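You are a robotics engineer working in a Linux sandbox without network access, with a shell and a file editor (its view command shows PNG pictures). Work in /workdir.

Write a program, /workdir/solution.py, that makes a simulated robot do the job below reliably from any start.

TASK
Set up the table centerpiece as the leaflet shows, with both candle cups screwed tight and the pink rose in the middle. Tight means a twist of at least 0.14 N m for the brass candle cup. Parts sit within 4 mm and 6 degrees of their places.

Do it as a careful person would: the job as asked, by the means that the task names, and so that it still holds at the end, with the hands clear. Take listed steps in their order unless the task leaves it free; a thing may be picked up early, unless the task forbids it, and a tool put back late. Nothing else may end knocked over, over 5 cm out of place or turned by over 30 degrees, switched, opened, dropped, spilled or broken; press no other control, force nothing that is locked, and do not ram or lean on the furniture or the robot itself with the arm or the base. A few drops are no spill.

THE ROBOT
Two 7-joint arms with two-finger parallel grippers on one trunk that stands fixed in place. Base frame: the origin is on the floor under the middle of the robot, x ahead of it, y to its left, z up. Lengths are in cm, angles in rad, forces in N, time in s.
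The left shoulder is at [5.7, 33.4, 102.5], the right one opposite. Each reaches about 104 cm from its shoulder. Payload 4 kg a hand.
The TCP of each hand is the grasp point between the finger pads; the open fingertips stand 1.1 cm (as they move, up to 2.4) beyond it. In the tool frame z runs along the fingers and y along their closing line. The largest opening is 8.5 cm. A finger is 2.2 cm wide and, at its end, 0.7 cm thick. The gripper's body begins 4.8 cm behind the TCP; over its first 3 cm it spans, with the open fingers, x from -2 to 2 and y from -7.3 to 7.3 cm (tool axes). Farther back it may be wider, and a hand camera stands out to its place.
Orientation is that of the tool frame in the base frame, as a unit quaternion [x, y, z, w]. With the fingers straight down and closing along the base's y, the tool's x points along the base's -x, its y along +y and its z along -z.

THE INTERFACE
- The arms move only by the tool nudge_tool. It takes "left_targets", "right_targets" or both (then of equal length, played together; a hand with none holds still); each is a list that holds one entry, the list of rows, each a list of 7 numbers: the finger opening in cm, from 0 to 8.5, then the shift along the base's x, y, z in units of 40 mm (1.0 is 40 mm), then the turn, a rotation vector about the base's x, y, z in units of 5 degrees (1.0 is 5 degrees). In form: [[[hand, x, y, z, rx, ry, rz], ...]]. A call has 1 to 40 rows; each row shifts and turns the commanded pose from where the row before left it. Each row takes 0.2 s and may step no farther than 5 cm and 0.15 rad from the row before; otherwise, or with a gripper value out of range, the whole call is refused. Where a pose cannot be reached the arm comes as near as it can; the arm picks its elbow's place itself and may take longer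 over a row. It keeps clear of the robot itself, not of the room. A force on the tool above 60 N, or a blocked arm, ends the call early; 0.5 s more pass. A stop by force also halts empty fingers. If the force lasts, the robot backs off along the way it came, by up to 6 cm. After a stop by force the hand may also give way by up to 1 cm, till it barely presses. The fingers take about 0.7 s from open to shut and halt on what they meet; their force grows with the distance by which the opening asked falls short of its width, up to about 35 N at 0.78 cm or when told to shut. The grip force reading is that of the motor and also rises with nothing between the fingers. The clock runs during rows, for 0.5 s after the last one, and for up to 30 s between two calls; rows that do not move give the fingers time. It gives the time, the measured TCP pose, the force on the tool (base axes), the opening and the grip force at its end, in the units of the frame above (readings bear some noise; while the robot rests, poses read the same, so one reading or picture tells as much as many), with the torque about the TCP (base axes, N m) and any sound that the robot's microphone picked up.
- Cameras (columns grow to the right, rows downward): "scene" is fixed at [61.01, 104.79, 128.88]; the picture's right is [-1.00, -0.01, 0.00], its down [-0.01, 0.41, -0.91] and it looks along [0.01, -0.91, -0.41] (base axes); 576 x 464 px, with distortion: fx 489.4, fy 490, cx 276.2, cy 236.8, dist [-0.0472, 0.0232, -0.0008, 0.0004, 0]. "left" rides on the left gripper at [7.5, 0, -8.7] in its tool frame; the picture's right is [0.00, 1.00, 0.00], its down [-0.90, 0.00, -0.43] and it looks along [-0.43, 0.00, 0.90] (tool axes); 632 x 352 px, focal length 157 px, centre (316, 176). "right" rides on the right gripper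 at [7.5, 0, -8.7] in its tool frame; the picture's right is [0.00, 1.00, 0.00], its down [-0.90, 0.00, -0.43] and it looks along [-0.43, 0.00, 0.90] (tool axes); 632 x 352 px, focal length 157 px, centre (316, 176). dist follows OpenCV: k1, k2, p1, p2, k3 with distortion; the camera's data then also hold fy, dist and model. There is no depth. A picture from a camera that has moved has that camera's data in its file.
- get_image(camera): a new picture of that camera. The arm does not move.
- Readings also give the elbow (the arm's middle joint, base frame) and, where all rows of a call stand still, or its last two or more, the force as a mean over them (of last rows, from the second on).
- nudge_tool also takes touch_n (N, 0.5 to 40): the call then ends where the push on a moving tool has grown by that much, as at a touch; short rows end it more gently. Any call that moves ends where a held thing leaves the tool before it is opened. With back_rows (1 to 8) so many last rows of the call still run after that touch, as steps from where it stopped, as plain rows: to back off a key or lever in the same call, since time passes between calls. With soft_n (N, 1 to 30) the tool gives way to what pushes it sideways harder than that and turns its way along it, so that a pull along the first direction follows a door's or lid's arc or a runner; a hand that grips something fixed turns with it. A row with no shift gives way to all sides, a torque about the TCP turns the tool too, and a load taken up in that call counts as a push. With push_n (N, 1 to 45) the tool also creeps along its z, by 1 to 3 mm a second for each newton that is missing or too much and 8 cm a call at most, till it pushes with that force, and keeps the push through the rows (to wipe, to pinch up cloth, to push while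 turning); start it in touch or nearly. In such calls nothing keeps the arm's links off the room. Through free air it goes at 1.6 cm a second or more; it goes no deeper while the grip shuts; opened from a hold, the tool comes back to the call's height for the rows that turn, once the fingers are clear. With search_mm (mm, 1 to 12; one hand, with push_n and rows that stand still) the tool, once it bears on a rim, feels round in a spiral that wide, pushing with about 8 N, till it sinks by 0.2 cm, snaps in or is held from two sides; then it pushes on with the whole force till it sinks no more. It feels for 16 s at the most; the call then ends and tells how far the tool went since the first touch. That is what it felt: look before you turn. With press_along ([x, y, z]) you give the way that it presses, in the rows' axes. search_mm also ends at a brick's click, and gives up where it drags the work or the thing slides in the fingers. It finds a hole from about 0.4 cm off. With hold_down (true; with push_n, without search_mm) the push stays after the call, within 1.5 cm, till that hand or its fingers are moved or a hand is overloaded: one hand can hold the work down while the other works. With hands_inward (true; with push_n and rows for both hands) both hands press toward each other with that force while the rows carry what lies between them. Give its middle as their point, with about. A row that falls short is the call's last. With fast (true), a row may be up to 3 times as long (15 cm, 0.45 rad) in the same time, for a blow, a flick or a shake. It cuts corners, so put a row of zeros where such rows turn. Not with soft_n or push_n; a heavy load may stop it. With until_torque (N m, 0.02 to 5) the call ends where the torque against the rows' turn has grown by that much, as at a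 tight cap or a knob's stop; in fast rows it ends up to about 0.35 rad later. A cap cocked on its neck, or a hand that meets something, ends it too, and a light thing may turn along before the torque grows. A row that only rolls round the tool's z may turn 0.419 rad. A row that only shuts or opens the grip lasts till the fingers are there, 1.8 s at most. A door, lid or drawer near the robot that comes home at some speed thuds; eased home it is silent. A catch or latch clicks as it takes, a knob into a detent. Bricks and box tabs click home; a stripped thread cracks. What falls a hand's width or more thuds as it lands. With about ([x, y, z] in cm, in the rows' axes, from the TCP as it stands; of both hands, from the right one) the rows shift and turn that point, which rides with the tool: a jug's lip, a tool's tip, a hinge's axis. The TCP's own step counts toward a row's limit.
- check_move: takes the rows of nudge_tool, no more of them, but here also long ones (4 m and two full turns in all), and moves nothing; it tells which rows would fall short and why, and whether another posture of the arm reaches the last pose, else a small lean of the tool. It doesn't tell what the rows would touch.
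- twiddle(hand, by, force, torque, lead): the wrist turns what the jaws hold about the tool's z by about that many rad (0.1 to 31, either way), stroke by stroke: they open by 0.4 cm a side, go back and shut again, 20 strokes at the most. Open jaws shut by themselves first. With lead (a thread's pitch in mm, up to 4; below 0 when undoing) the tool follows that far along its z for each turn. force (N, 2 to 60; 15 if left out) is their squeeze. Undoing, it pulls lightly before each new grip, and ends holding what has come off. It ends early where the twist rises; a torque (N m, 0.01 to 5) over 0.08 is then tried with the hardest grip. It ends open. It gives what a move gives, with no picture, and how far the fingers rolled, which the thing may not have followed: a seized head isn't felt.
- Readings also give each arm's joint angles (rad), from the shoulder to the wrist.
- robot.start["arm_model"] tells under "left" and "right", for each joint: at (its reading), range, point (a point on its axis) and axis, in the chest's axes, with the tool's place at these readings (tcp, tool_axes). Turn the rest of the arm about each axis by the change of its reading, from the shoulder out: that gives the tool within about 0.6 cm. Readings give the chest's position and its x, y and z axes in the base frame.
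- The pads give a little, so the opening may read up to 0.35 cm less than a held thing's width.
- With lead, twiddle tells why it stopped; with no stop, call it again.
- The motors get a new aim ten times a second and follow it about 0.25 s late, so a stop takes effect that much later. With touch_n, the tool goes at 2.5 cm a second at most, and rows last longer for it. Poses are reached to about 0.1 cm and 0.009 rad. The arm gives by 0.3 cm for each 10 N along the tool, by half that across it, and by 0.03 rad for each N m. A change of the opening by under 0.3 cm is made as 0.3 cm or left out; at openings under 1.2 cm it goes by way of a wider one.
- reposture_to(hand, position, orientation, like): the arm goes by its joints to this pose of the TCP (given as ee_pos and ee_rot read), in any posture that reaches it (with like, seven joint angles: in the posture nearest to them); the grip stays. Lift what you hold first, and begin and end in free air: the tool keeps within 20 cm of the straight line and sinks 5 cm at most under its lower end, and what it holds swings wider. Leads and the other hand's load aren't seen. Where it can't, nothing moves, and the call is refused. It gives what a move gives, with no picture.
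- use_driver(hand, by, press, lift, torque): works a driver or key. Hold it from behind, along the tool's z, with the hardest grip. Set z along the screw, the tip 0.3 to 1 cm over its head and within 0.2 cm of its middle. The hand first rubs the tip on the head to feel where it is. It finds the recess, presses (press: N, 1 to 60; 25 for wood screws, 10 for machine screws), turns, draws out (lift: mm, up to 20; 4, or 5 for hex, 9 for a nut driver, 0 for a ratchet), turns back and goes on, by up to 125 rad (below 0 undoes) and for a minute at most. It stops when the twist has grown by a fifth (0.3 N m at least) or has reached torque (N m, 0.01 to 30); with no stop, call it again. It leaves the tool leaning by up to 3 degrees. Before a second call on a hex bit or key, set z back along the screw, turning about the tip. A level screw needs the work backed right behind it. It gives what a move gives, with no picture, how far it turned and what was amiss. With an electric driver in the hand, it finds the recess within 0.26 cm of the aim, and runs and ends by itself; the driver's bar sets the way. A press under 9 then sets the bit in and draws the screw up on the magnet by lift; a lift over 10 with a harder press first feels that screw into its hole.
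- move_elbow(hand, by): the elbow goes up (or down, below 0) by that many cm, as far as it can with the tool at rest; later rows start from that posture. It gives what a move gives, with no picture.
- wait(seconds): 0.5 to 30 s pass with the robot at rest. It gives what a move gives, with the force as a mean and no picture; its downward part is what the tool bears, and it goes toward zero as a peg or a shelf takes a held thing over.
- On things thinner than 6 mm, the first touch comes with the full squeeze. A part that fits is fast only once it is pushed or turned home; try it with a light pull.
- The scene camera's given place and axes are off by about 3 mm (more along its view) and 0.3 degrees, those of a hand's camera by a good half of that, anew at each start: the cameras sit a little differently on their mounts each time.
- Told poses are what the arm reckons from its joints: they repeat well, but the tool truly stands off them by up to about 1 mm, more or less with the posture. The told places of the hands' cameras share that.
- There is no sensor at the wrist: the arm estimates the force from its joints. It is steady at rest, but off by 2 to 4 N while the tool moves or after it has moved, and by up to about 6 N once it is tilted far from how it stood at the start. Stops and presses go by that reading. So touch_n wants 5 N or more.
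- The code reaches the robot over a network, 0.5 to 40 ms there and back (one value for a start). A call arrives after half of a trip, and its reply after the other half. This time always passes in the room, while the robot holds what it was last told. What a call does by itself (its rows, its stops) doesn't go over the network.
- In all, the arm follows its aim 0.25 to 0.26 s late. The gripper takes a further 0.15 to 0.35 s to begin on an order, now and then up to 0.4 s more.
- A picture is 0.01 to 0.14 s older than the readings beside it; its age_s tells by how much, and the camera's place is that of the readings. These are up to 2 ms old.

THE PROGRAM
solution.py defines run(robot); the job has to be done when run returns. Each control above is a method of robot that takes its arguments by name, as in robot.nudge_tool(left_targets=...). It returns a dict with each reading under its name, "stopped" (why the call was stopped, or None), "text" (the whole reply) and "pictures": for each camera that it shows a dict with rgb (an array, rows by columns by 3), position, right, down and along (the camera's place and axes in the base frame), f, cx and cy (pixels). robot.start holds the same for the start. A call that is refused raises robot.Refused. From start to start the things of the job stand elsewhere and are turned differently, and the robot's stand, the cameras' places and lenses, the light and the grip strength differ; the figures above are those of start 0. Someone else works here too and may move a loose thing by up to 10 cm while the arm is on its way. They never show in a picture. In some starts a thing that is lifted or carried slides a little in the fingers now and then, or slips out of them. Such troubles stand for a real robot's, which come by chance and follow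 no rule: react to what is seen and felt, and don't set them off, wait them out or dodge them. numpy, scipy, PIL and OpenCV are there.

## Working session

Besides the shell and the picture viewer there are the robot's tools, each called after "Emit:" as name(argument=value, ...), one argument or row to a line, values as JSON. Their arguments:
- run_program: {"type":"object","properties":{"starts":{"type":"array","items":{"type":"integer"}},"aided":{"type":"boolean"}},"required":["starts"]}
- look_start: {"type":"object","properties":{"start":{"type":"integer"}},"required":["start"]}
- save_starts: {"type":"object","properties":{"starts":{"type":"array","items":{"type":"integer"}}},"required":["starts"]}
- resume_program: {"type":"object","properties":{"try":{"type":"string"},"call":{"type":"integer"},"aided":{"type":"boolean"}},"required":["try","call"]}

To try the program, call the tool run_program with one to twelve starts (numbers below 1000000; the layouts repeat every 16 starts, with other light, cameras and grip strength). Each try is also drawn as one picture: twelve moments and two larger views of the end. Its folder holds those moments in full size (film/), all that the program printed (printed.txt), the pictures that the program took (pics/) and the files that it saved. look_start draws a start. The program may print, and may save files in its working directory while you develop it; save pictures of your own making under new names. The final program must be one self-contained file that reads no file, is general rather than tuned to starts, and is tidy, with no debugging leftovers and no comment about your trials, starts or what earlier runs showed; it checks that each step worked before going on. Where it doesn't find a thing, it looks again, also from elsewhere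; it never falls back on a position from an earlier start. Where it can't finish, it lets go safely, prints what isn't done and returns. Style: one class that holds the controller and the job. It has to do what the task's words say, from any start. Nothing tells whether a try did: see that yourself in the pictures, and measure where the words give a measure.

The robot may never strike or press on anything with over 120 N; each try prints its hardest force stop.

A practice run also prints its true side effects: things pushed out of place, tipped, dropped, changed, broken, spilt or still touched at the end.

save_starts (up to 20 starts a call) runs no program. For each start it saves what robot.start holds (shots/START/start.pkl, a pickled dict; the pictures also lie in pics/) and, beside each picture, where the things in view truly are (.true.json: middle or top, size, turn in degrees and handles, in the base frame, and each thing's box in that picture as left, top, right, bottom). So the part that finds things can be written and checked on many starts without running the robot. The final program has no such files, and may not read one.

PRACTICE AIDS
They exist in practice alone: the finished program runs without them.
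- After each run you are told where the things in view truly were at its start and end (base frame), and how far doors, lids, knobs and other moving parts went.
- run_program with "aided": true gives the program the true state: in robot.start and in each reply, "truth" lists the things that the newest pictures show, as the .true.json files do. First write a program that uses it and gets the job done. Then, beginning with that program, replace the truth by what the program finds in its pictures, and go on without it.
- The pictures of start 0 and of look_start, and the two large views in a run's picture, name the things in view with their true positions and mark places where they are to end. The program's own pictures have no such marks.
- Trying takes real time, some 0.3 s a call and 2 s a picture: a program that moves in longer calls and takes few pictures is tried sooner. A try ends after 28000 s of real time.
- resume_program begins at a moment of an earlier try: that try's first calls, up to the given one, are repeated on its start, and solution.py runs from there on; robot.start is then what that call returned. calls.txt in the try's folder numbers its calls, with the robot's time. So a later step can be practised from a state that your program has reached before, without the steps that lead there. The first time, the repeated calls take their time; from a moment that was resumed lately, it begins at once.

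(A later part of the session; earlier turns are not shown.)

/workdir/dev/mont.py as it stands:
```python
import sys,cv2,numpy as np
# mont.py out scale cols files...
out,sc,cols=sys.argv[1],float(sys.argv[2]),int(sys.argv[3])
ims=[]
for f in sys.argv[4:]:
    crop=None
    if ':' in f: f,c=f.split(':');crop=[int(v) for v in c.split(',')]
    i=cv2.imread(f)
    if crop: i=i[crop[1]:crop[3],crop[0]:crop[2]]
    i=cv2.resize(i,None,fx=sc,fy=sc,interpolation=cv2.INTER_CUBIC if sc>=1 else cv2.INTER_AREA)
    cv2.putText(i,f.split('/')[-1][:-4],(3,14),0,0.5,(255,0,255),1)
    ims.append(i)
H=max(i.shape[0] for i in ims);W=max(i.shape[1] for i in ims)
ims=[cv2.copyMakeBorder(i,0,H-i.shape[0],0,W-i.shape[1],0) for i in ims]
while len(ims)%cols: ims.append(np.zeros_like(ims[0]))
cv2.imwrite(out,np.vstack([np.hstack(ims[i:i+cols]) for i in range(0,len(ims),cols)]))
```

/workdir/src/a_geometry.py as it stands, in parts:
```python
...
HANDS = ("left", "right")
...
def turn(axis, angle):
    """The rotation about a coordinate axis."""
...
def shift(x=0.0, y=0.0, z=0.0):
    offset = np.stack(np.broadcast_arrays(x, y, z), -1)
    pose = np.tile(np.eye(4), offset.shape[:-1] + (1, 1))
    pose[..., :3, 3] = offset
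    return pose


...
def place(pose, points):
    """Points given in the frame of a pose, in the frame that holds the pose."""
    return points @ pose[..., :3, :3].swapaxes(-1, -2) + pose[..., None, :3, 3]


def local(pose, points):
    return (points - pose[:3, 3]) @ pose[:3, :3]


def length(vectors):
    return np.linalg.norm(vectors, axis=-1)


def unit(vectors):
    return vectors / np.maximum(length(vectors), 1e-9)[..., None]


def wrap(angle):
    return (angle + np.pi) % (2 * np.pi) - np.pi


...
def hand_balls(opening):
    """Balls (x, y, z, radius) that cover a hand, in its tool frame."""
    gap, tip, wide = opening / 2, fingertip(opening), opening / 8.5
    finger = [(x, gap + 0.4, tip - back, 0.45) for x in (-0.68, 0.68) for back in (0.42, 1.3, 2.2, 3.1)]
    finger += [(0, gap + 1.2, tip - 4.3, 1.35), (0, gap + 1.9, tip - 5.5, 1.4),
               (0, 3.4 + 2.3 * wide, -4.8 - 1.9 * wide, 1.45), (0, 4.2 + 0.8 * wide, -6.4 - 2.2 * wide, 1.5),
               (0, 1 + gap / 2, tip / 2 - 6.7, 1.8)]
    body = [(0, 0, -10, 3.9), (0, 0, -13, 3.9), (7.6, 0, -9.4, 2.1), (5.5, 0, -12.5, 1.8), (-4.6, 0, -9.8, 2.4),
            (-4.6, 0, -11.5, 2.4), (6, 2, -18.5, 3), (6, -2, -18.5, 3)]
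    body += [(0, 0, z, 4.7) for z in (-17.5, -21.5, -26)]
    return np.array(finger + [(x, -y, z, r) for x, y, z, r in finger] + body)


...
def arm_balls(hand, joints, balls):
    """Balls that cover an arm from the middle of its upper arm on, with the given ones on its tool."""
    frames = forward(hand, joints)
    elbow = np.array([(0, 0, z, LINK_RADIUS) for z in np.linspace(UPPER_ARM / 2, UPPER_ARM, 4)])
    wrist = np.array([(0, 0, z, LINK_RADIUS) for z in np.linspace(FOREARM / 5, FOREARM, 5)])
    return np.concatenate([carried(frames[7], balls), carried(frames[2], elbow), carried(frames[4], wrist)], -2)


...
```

View /workdir/v/a.png

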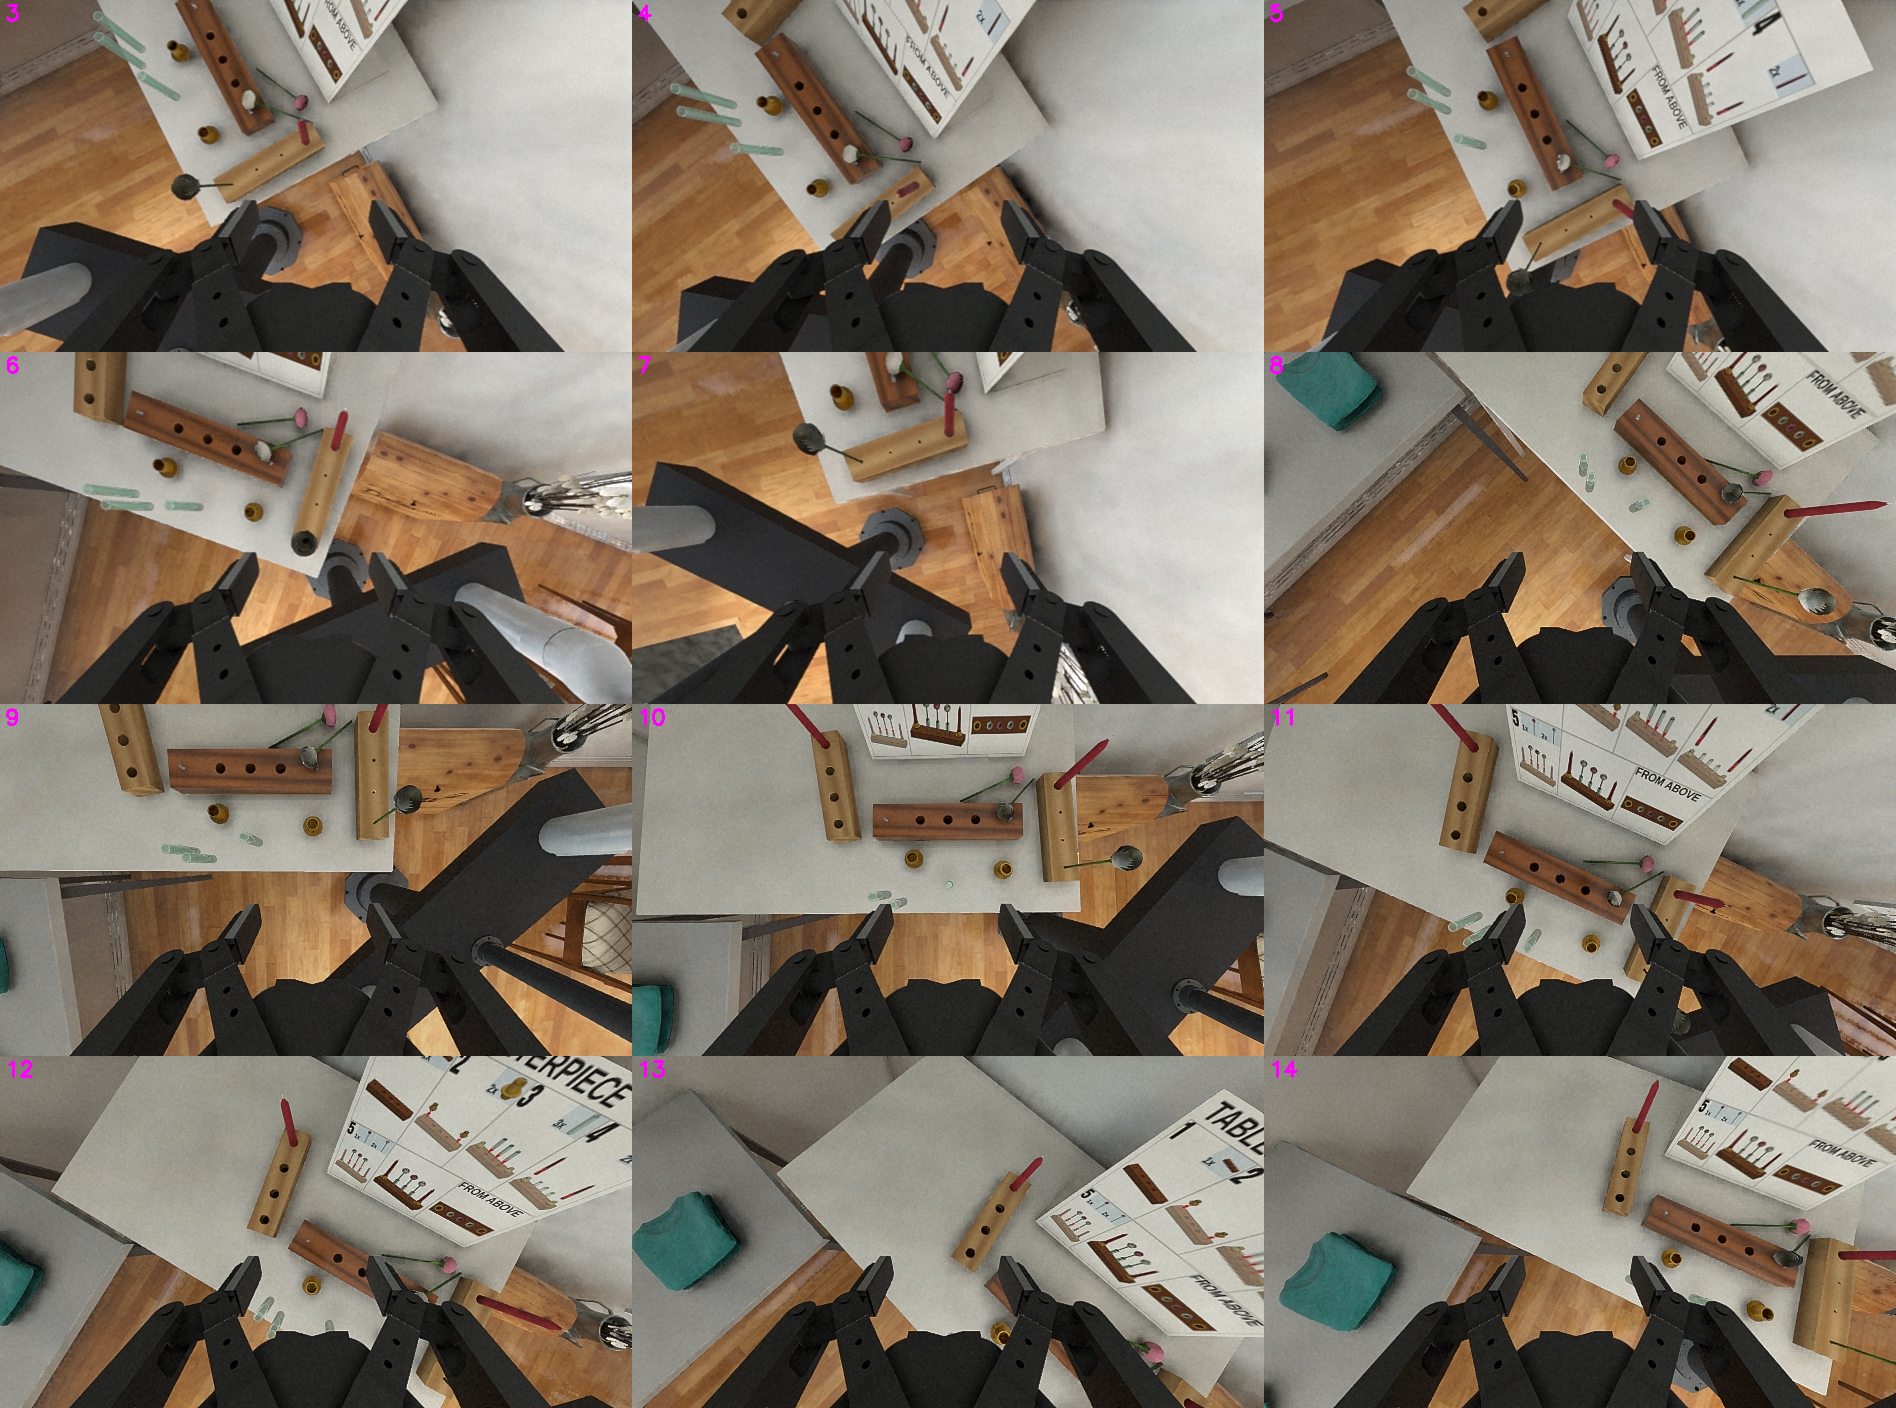

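```bash
cd /workdir && cat > src/b_vision.py <<'EOF'


# ---------------------------------------------------------------- pictures

TABLE = 74.0


def pose_of(state, hand):
    pose = shift(*state[hand + "_ee_pos"])
    pose[:3, :3] = Rotation.from_quat(state[hand + "_ee_rot"]).as_matrix()
    return pose


def balance(rgb, usable):
    """The picture scaled so that the pale grey of the table top reads (1, 1, 1)."""
    pixels = rgb[::3, ::3][usable[::3, ::3]] + 1
    pixels = pixels[pixels[:, 1] >= np.percentile(pixels[:, 1], 40)]
    chroma = np.log(pixels[:, ::2] / pixels[:, 1:2])
    middle = np.zeros(2)
    for radius in (0.25, 0.15, 0.08):
        spread = length(chroma - middle)
        grey = spread <= max(radius, np.percentile(spread, 3))
        middle = np.median(chroma[grey], 0)
    return rgb / np.median(pixels[grey], 0).astype(np.float32)


def make_view(camera, picture, robot_balls):
    """A pinhole picture with its camera's told pose and a mask of what the robot doesn't hide."""
    lens = np.array([[picture["f"], 0, picture["cx"] - 0.5],
                     [0, picture.get("fy", picture["f"]), picture["cy"] - 0.5], [0, 0, 1]])
    rgb = np.asarray(picture["rgb"], np.float32)
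    height, width = rgb.shape[:2]
    if picture.get("dist") is not None:
        maps = cv2.initUndistortRectifyMap(lens, np.asarray(picture["dist"], float), None, lens,
                                           (width, height), cv2.CV_32FC1)
        rgb = cv2.remap(rgb, *maps, cv2.INTER_CUBIC, borderMode=cv2.BORDER_REPLICATE).clip(0, 255)
    told = shift(*picture["position"])
    told[:3, :3] = Rotation.from_matrix(np.stack([picture[k] for k in ("right", "down", "along")], 1)).as_matrix()
    balls = robot_balls[length(robot_balls[:, :3] - told[:3, 3]) > robot_balls[:, 3] + 0.5]
    view = Record(camera=camera, told=told, pose=told, lens=lens, balls=balls)
    rows, columns = np.mgrid[1.5:height:4, 1.5:width:4]
    rays = unit(np.stack([columns, rows, np.ones_like(rows)], -1) @ np.linalg.inv(lens).T) @ told[:3, :3].T
    free = ~behind_robot(view, told[:3, 3] + 90 * rays)
    view.free = cv2.resize(free.astype(np.uint8), (width, height), interpolation=cv2.INTER_NEAREST) > 0
    view.colour = balance(rgb, view.free)
    return view


def behind_robot(view, points):
    rays, centres = points - view.pose[:3, 3], view.balls[:, :3] - view.pose[:3, 3]
    nearest = unit(rays) @ centres.T
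    aside = length(centres) ** 2 - nearest ** 2
    return ((nearest > 0) & (nearest < length(rays)[..., None]) & (aside < (view.balls[:, 3] + 0.1) ** 2)).any(-1)


def project(view, points):
    rays = local(view.pose, points) @ view.lens.T
    return rays[..., :2] / np.maximum(rays[..., 2:], 0.1)


def sample(image, pixels):
    pixels = pixels.astype(np.float32)
    return cv2.remap(image, pixels[..., 0], pixels[..., 1], cv2.INTER_LINEAR, borderMode=cv2.BORDER_REPLICATE)
EOF
cat > dev/lib.py <<'EOF'
import pickle,time,glob,sys,os
import numpy as np
np.set_printoptions(precision=2,suppress=True,linewidth=170)
SRC=''.join(open(f).read() for f in sorted(glob.glob('/workdir/src/*.py')))
open('/tmp/sol_%d.py'%os.getpid(),'w').write(SRC)
exec(compile(SRC,'/tmp/sol_%d.py'%os.getpid(),'exec'))
def robot_balls(st): return np.concatenate([arm_balls(h,np.array(st[h+'_joint angles']),hand_balls(st[h+'_width'])) for h in HANDS])
def load(s):
    d=pickle.load(open(f'/workdir/data/s{s}.pkl','rb'))
    return [make_view(v['cam'],v,robot_balls(v['state'])) for v in d['views']],d['truth']
def u8(c): return (np.clip(c*185,0,255)[...,::-1]).astype(np.uint8).copy()
def sheet(ims,cols,out='/workdir/v/a.png'):
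    H=max(i.shape[0] for i in ims);W=max(i.shape[1] for i in ims)
    ims=[cv2.copyMakeBorder(i,0,H-i.shape[0],0,W-i.shape[1],0) for i in ims]
    while len(ims)%cols: ims.append(0*ims[0])
    cv2.imwrite(out,np.vstack([np.hstack(ims[i:i+cols]) for i in range(0,len(ims),cols)]))
EOF
cat > dev/t1.py <<'EOF'
from lib import *
D={}
for s in range(16):
    V,T=load(s)
    for t in T:
        c=np.array(t['centre']);n=t['name'];a=np.radians(t['yaw']);M=shift(*c)@turn(Z,a)
        if 'base' in n: P=[(x,y,1.35) for x in(-11,-3.5,3.5,11) for y in(-3,0,3)]
        elif 'holder' in n: P=[(x,y,1.8) for x in(-2.5,2.5) for y in(-10,0,10)]
        elif 'cup' in n: P=[(2*np.cos(b),2*np.sin(b),-.6) for b in range(6)]
        elif 'tube' in n: P=[(0,0,z) for z in(-3,-1,1,3)]
        elif 'taper' in n: P=[(0,0,z) for z in(-3,0,3)]
        elif 'silk' in n and t['tilt']<3: P=[(0,0,z) for z in(-3,0,3)];n='stem'
        else: continue
        P=place(M,np.array(P,float))
        for v in V:
            p=project(v,P);ok=~behind_robot(v,P)&(p>3).all(1)&(p<np.array(v.free.shape[::-1])-3).all(1)
            if ok.any(): D.setdefault(n,[]).extend(sample(v.colour,p[ok][None])[0])
    if s==9:
        ims=[]
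        for v in (V[0],V[3],V[9],V[-1]):
            i=u8(v.colour);i[~v.free,0]=200;ims.append(i)
        sheet(ims,2)
for n,c in D.items():
    c=np.array(c);l=np.log(c+.04);u,v=l[:,0]-l[:,1],l[:,2]-l[:,1];h=np.degrees(np.arctan2(v,u));h=np.where(h>120,h-360,h)
    q=[5,15,50,85,95];print(n[:16].ljust(17),'hue',np.percentile(h,q).round(),'sat',np.percentile(np.hypot(u,v),q),'G',np.percentile(c[:,1],q))
EOF
cd dev && time python t1.py
```

```text
centerpiece base  hue [-46. -43. -38. -32. -29.] sat [0.34 0.39 0.49 0.6  0.63] G [0.31 0.36 0.44 0.51 0.54]
glass tube vase   hue [-172. -166. -159. -152. -145.] sat [0.06 0.1  0.19 0.23 0.25] G [0.67 0.74 0.85 0.96 1.06]
stem              hue [-117. -109.  -82.  -66.  -58.] sat [0.06 0.14 0.49 0.7  0.9 ] G [0.2  0.29 0.45 0.61 0.73]
red taper candle  hue [ 0.  4.  8. 10. 11.] sat [0.68 0.84 0.98 1.05 1.09] G [0.17 0.19 0.22 0.25 0.3 ]
brass candle cup  hue [-74. -72. -69. -62. -56.] sat [0.22 0.42 0.71 1.01 1.38] G [0.15 0.31 0.45 0.58 0.67]
rose holder       hue [-60. -58. -56. -54. -40.] sat [0.32 0.42 0.45 0.49 0.52] G [0.28 0.55 0.62 0.7  0.73]
vase holder       hue [-60. -59. -57. -54. -51.] sat [0.33 0.37 0.4  0.45 0.48] G [0.51 0.58 0.67 0.74 0.77]
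real	0m4.367s
user	0m4.387s
sys	0m0.341s
```

View /workdir/v/a.png

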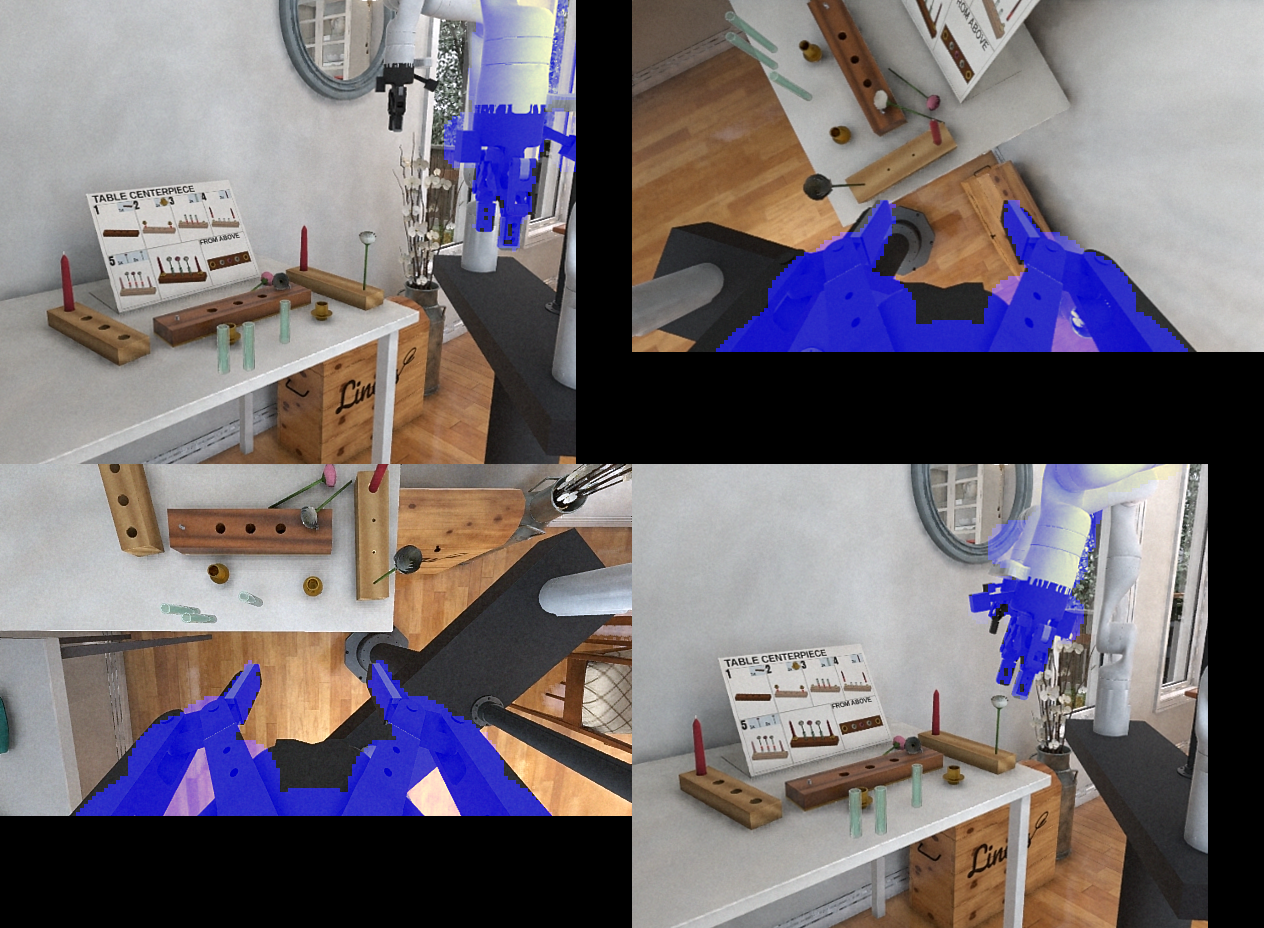

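```bash
cd /workdir && python - <<'EOF'
s=open('src/a_geometry.py').read()
s=s.replace("""    body += [(0, 0, z, 4.7) for z in (-17.5, -21.5, -26)]
""","""    body += [(x, y, -7.4, 1.5) for x in (-2.1, 2.1) for y in (-0.9, 0.9)]
    body += [(0, 0, z, 4.7) for z in (-17.5, -21.5, -26)]
""")
open('src/a_geometry.py','w').write(s)
EOF
cat > dev/t2.py <<'EOF'
from lib import *
def hs(c):
    l=np.log(c+.04);u,v=l[...,0]-l[...,1],l[...,2]-l[...,1];return np.degrees(np.arctan2(v,u)),np.hypot(u,v)
ims=[]
for s,k,box in[(9,4,(100,60,320,210)),(9,9,(150,0,440,170)),(6,10,(150,0,480,200)),(6,8,(330,50,600,240)),(1,10,(150,0,480,200)),(12,11,(200,50,500,250))]:
    V,T=load(s);c=V[k].colour[box[1]:box[3],box[0]:box[2]]
    h,t=hs(cv2.GaussianBlur(c,(0,0),0.7))
    hsv=np.stack([(h*2%360)/2,np.full_like(h,255),np.clip(t*400,0,255)],-1).astype(np.uint8)
    ims+=[cv2.resize(i,None,fx=1.5,fy=1.5,interpolation=cv2.INTER_NEAREST) for i in(u8(c),cv2.cvtColor(hsv,cv2.COLOR_HSV2BGR))]
sheet(ims,4)
EOF
cd dev && python t2.py; ls ../runs/0{08,09,10,11,12}_start0/pics | head -80 | tr '\n' ' '
```

```text
../runs/008_start0/pics: 000_left.json 000_left.png 000_right.json 000_right.png 000_scene.json 000_scene.png 004_left.json 004_left.png 009_left.json 009_left.png 015_left.json 015_left.png 021_left.json 021_left.png  ../runs/011_start0/pics: 033_left.json 033_left.png  ../runs/012_start0/pics: 000_left.json 000_left.png 000_right.json 000_right.png 000_scene.json 000_scene.png 004_left.json 004_left.png 007_left.json 007_left.png 010_left.json 010_left.png 015_left.json 015_left.png 016_scene.json 016_scene.png 062_left.json 062_left.png 068_left.json 068_left.png 070_left.json 070_left.png 073_left.json 073_left.png 075_left.json 075_left.png 079_left.json 079_left.png 080_scene.json 080_scene.png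 084_left.json 084_left.png 087_left.json 087_left.png 088_scene.json 088_scene.png ls: cannot access '../runs/009_start0/pics': No such file or directory
ls: cannot access '../runs/010_start0/pics': No such file or directory
```

View /workdir/v/a.png

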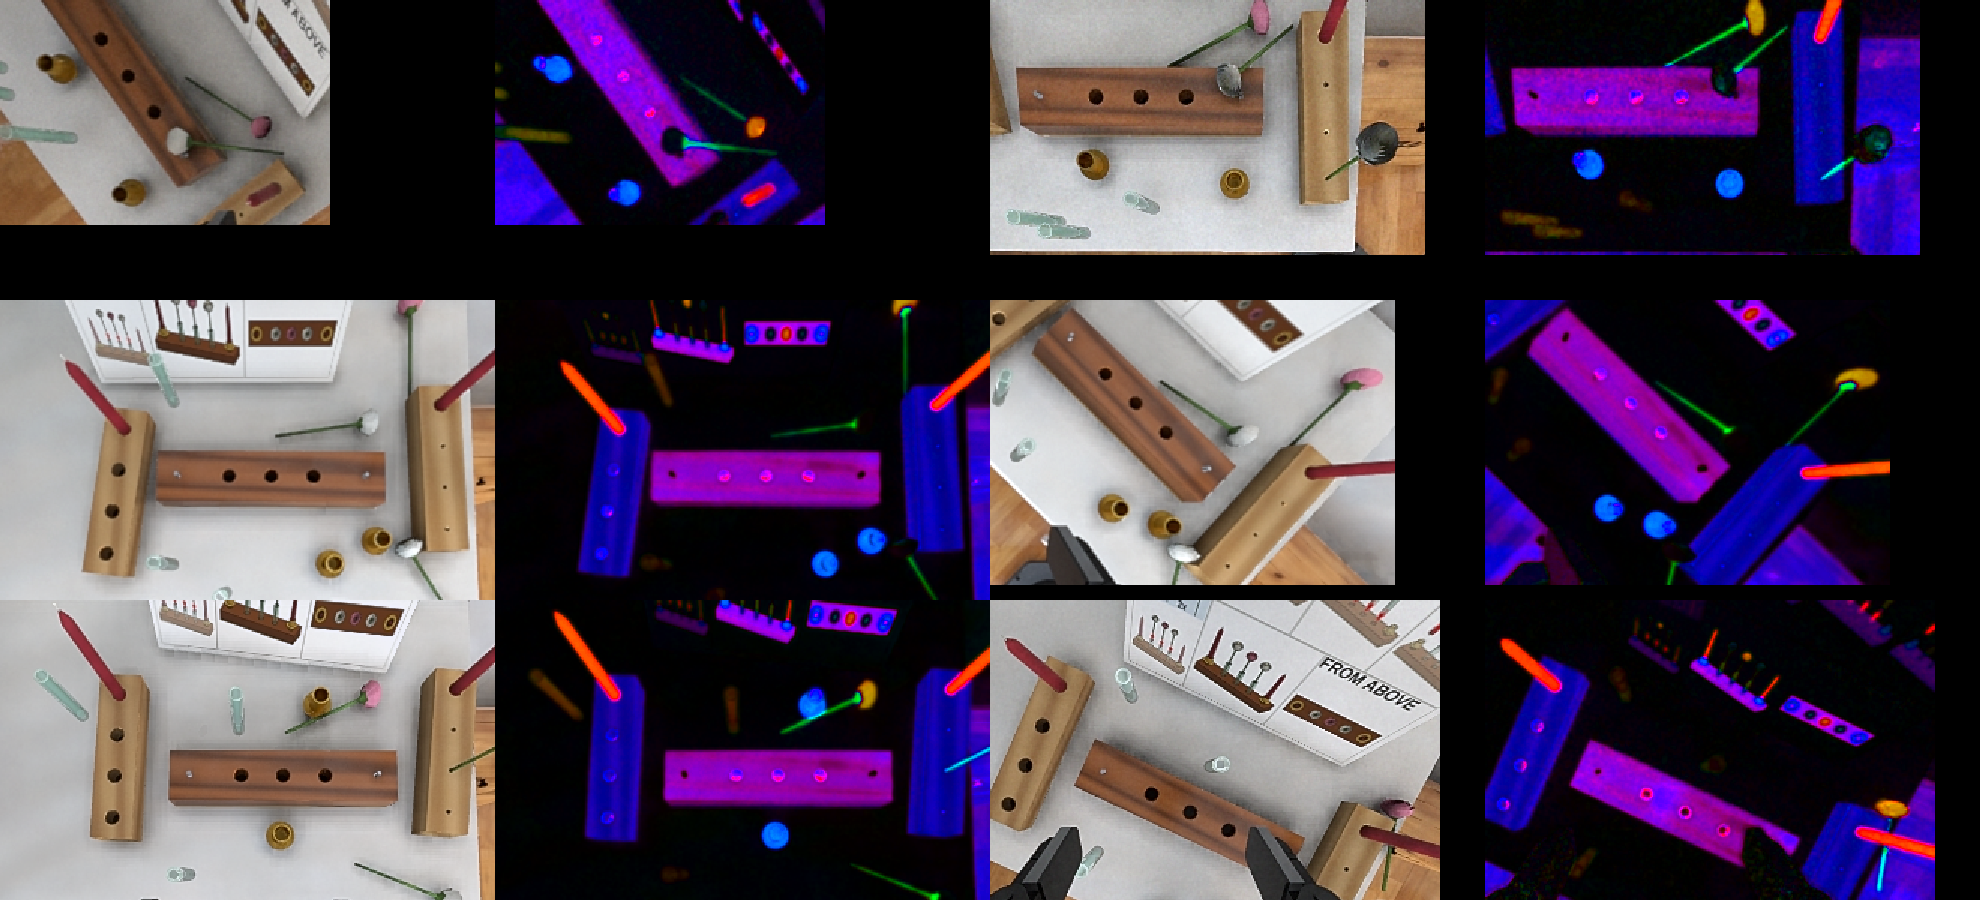

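```bash
cd /workdir && P=runs/012_start0/pics; python dev/mont.py v/a.png 2 3 $(for n in 004 007 010 015 062 068 070 073 075 079 084 087; do echo $P/${n}_left.png:160,60,470,290; done)
```

```text
(no output)
```

View /workdir/v/a.png

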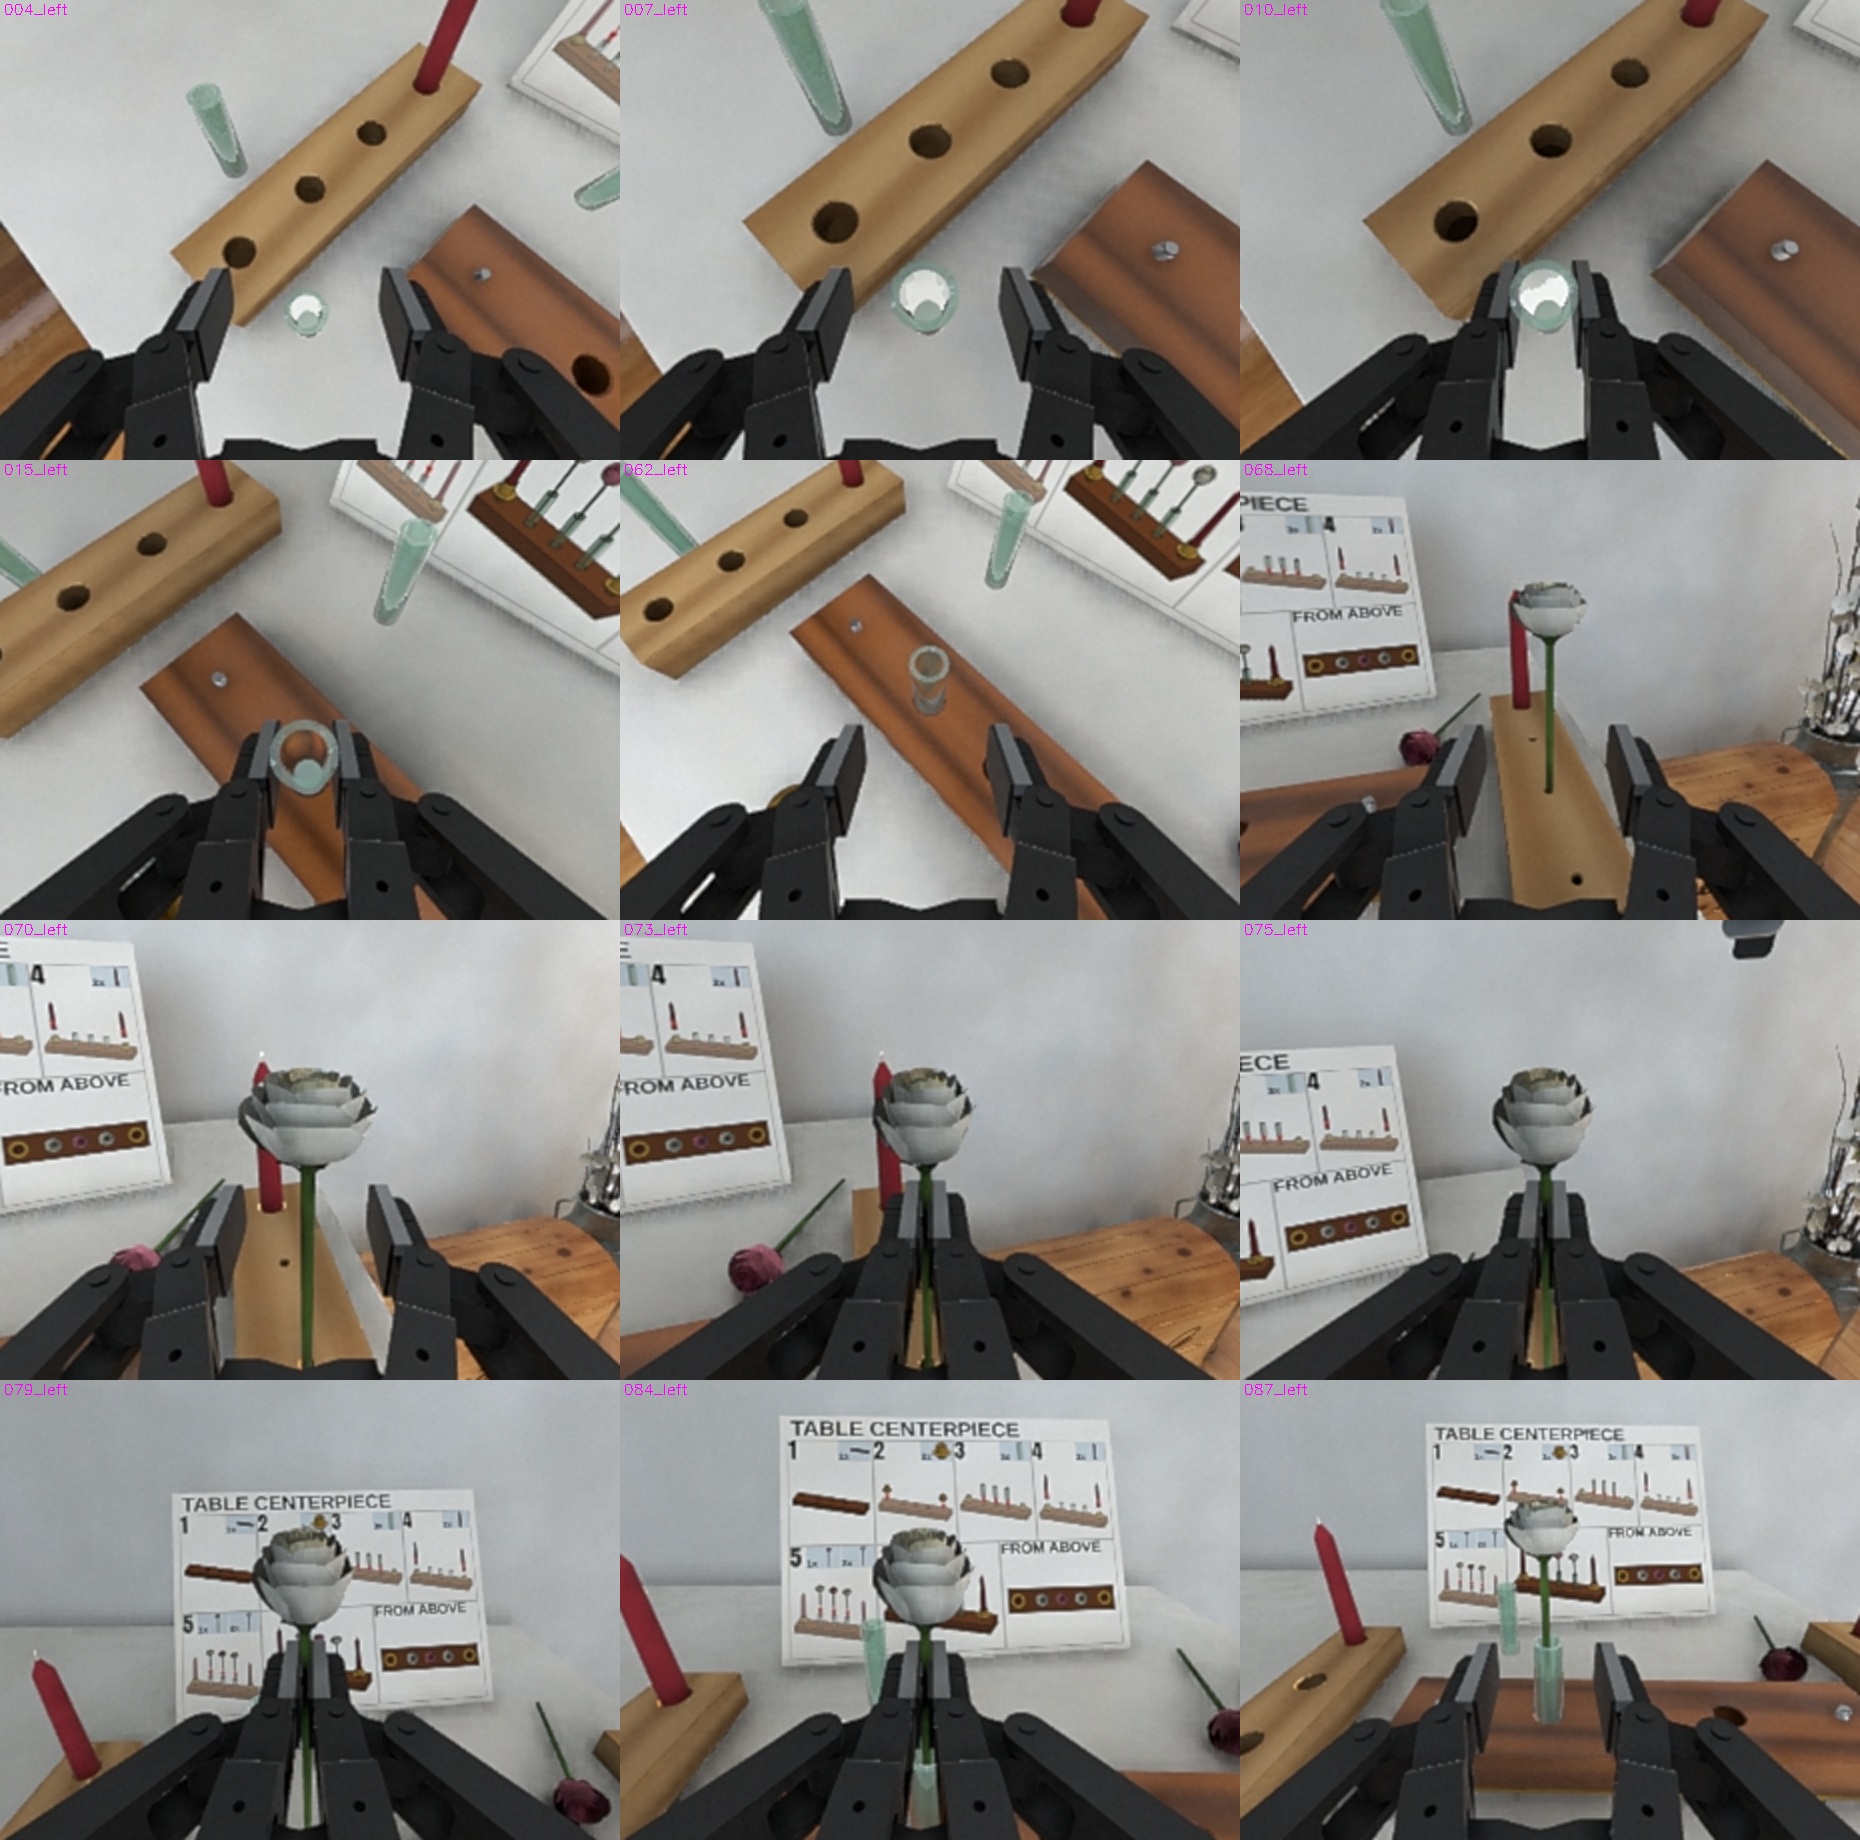

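```bash
cd /workdir && cat >> src/b_vision.py <<'EOF'


# Each colour's hue and how far it may be off (degrees), and the least strength at which it counts in full.
COLOURS = {"brass": (-73, 13, 0.7), "glass": (-158, 26, 0.13), "wax": (6, 17, 0.7), "stem": (-115, 40, 0.22),
           "pink": (27, 22, 0.35), "wood": (-47, 30, 0.3), "red wood": (-35, 16, 0.3)}


def ramp(value, low, high):
    return np.clip((value - low) / (high - low), 0, 1)


def likeness(colour, name):
    """How much balanced pixels look like a named colour, from 0 to 1."""
    if name == "dark":
        return ramp(colour.max(-1), 0.6, 0.15)
    logs = np.log(colour + 0.04)
    red, blue = logs[..., 0] - logs[..., 1], logs[..., 2] - logs[..., 1]
    if name == "grey":
        return ramp(np.hypot(red, blue), 0.25, 0.1)
    hue, spread, strength = COLOURS[name]
    off = np.abs(wrap(np.arctan2(blue, red) - np.radians(hue))) / np.radians(spread)
    return ramp(off, 1, 0.6) * ramp(np.hypot(red, blue), strength / 2, strength)


def evidence(view, name):
    """A map of where a picture shows a colour, or the fine grey pattern of print and white petals."""
    if name == "pattern":
        light = view.colour.mean(-1)
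        spread = cv2.morphologyEx(light, cv2.MORPH_GRADIENT, np.ones((3, 3))) / cv2.dilate(light + 0.1, np.ones((3, 3)))
        return ramp(spread, 0.1, 0.3) * cv2.erode(likeness(view.colour, "grey"), np.ones((3, 3)))
    found = likeness(cv2.GaussianBlur(view.colour, (0, 0), 0.6), name)
    return cv2.dilate(found, np.ones((3, 3))) if name == "stem" else found


# ---------------------------------------------------------------- searching the space over the table

CELL = 0.5
ROOM = np.array([[18.0, -42.0, TABLE + 0.25], [116.0, 68.0, TABLE + 26.0]])


def vote(views, name, room=ROOM):
    """For each cell of the room, the share of the pictures that show a colour there."""
    nx, ny, nz = ((room[1] - room[0]) / CELL).astype(int) + 1
    sums = np.zeros((nz, ny, nx, 2), np.float32)
    for view in views:
        image = np.dstack([evidence(view, name) * view.free, view.free]).astype(np.float32)
        matrix = view.lens @ (np.linalg.inv(view.pose) @ shift(*room[0]))[:3] * [CELL, CELL, CELL, 1]
        for k in range(nz):
            plane = np.stack([matrix[:, 0], matrix[:, 1], matrix[:, 2] * k + matrix[:, 3]], 1)
            ahead = np.add.outer(np.arange(ny) * plane[2, 1], np.arange(nx) * plane[2, 0] + plane[2, 2]) > 3
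            np.add(sums[k], cv2.warpPerspective(image, plane, (nx, ny), flags=cv2.INTER_LINEAR | cv2.WARP_INVERSE_MAP),
                   out=sums[k], where=ahead[..., None])
    return Record(origin=room[0], share=(sums[..., 0] / (sums[..., 1] + 1)).T)


def share_at(votes, points):
    cells = np.moveaxis((points - votes.origin) / CELL, -1, 0)
    return ndimage.map_coordinates(votes.share, cells, order=1, mode="grid-constant")


def strongest(votes, count, least):
    """The places of the cells with the largest shares."""
    cells = np.argwhere(votes.share > least)
    return votes.origin + CELL * cells[np.argsort(-votes.share[tuple(cells.T)])[:count]]
EOF
cat > dev/t3.py <<'EOF'
from lib import *
ims=[]
for s in map(int,sys.argv[1:]):
    V,T=load(s);V=V[1:]
    for n in('brass','glass','wax','stem','pattern','wood'):
        t=time.time();v=vote(V,n);m=v.share.max(2) if n!='wood' else v.share[:,:,7]
        i=cv2.applyColorMap((m[::-1,::-1]*255).astype(np.uint8),cv2.COLORMAP_TURBO);i=cv2.resize(i,None,fx=1.45,fy=1.45)
        cv2.putText(i,f'{s} {n}',(3,14),0,.5,(255,255,255));ims.append(i)
print(time.time()-t)
sheet(ims,6)
EOF
cd dev && time python t3.py 1 9 10 12 7
```

```text
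0.7742598056793213
real	0m23.580s
user	0m23.409s
sys	0m0.279s
```

View /workdir/v/a.png

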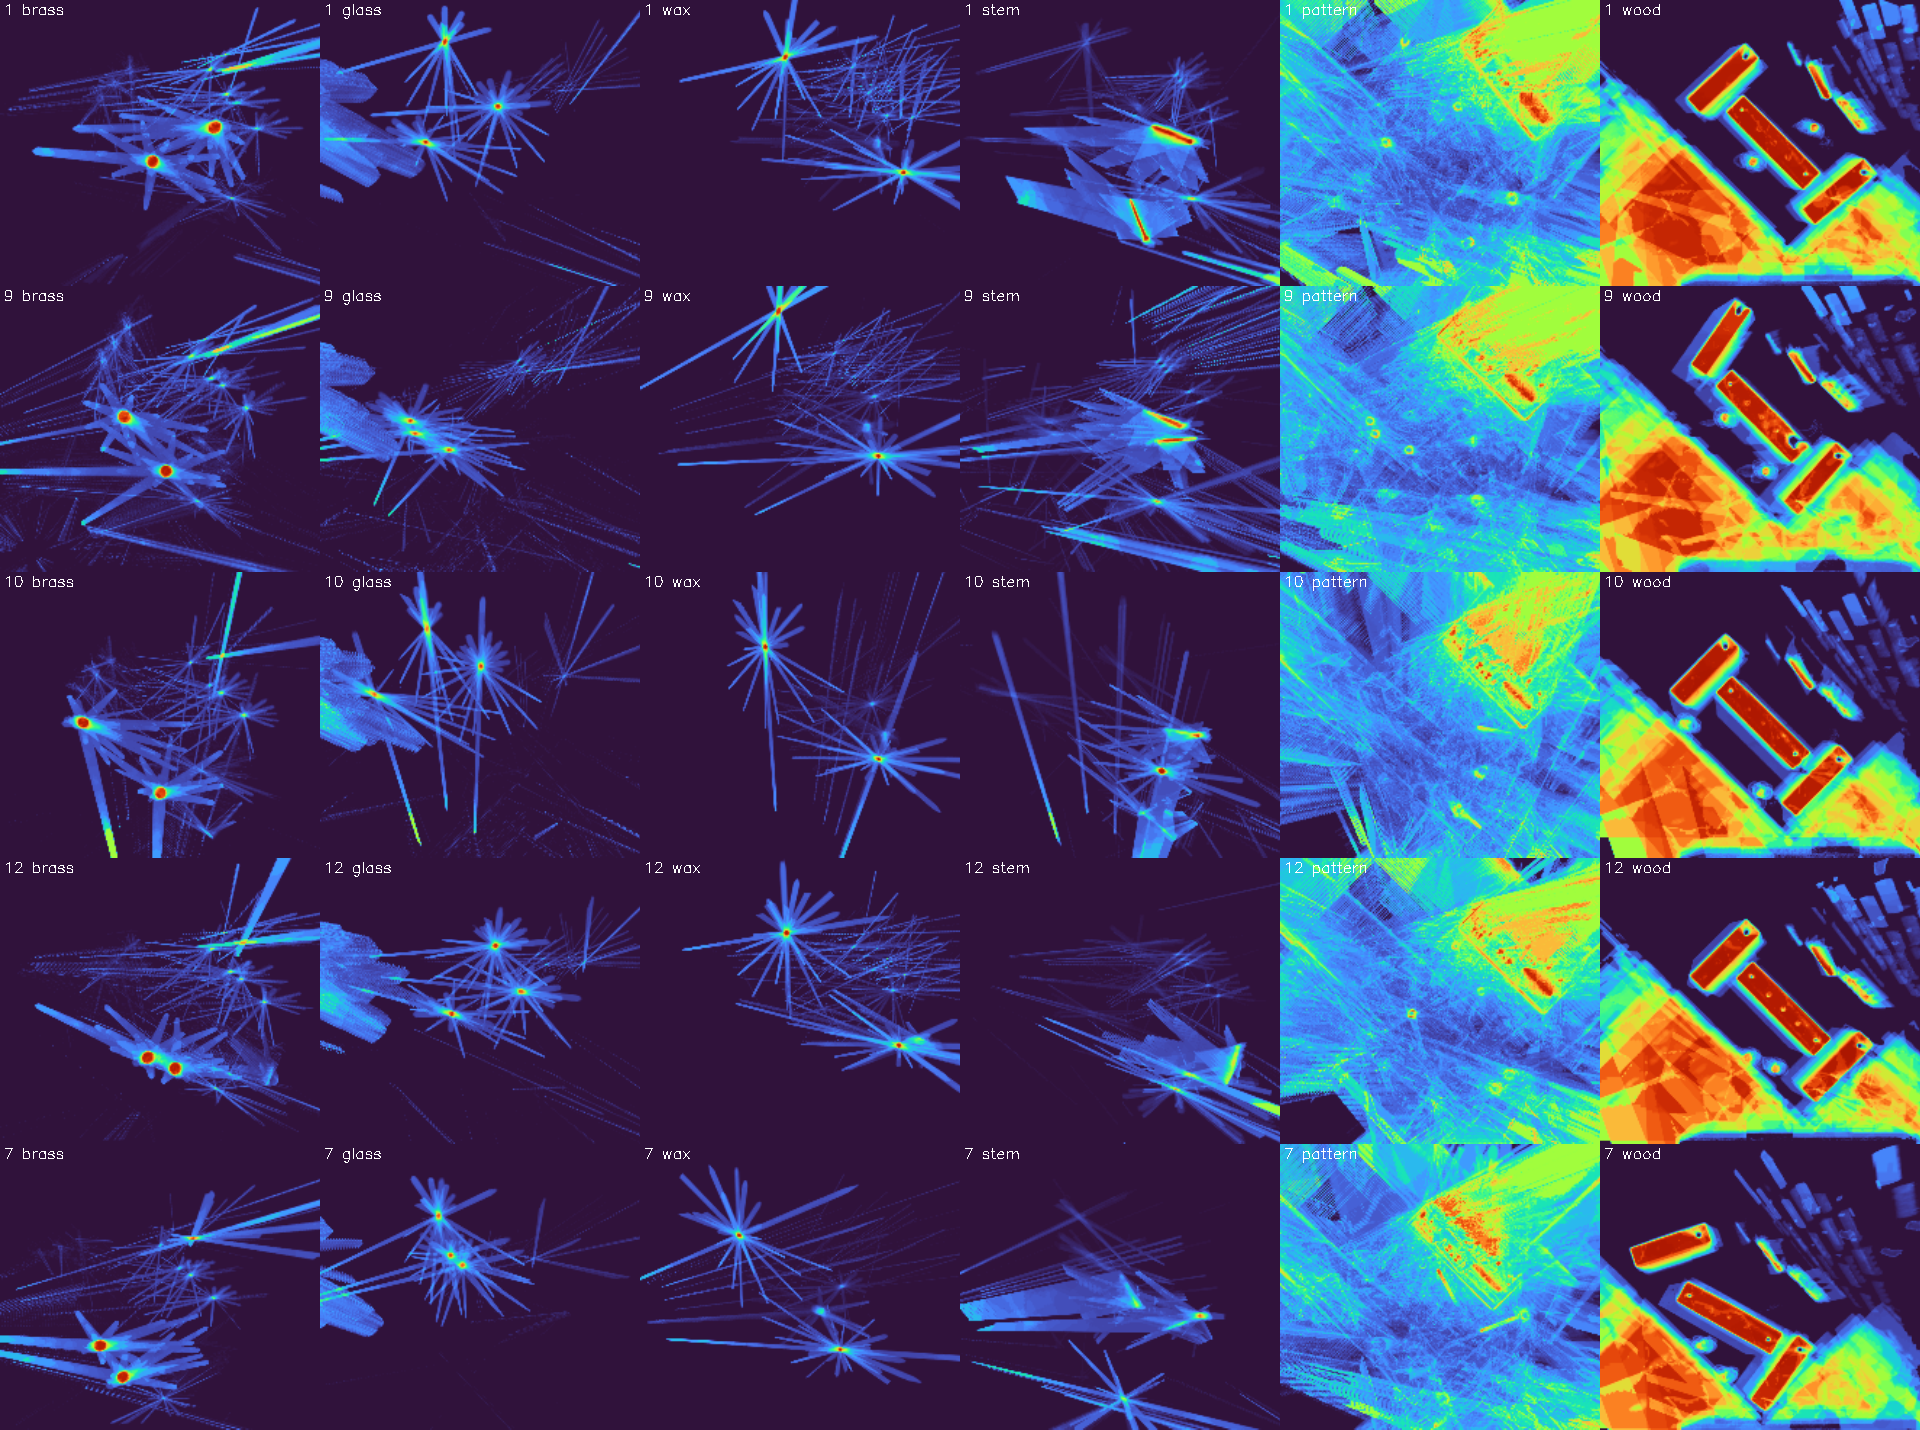

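```bash
cd /workdir && cat > dev/t2.py <<'EOF'
from lib import *
def stem(c):
    k=cv2.getStructuringElement(cv2.MORPH_ELLIPSE,(9,9))
    l=np.log(cv2.GaussianBlur(c,(0,0),0.6)+.04)
    dark=cv2.morphologyEx(l[...,1],cv2.MORPH_BLACKHAT,k)
    red=cv2.GaussianBlur(l[...,0]-l[...,1],(0,0),0.8);blue=cv2.GaussianBlur(l[...,2]-l[...,1],(0,0),0.8)
    green=cv2.medianBlur(np.clip(red*100+128,0,255).astype(np.uint8),11)/100-1.28-red
    return np.maximum(ramp(dark+ramp(l[...,1],-.4,-1)*.2,.08,.2)*ramp(green,.02,.06)*ramp(blue,-.04,-.1)*ramp(red,.25,.12),likeness(c,'stem'))
ims=[]
for s,k,box in[(10,6,(150,40,400,240)),(10,9,(250,0,500,200)),(12,7,(180,0,430,200)),(12,10,(300,0,550,200)),(7,7,(100,0,350,200)),(7,9,(250,0,500,200))]:
    V,T=load(s);c=V[k].colour[box[1]:box[3],box[0]:box[2]]
    g=lambda m:np.dstack([(m*255).astype(np.uint8)]*3)
    ims+=[cv2.resize(i,None,fx=1.25,fy=1.25,interpolation=cv2.INTER_NEAREST) for i in(u8(c),g(likeness(c,'stem')),g(stem(c)))]
sheet(ims,6)
EOF
cd dev && python t2.py
```

```text
(no output)
```

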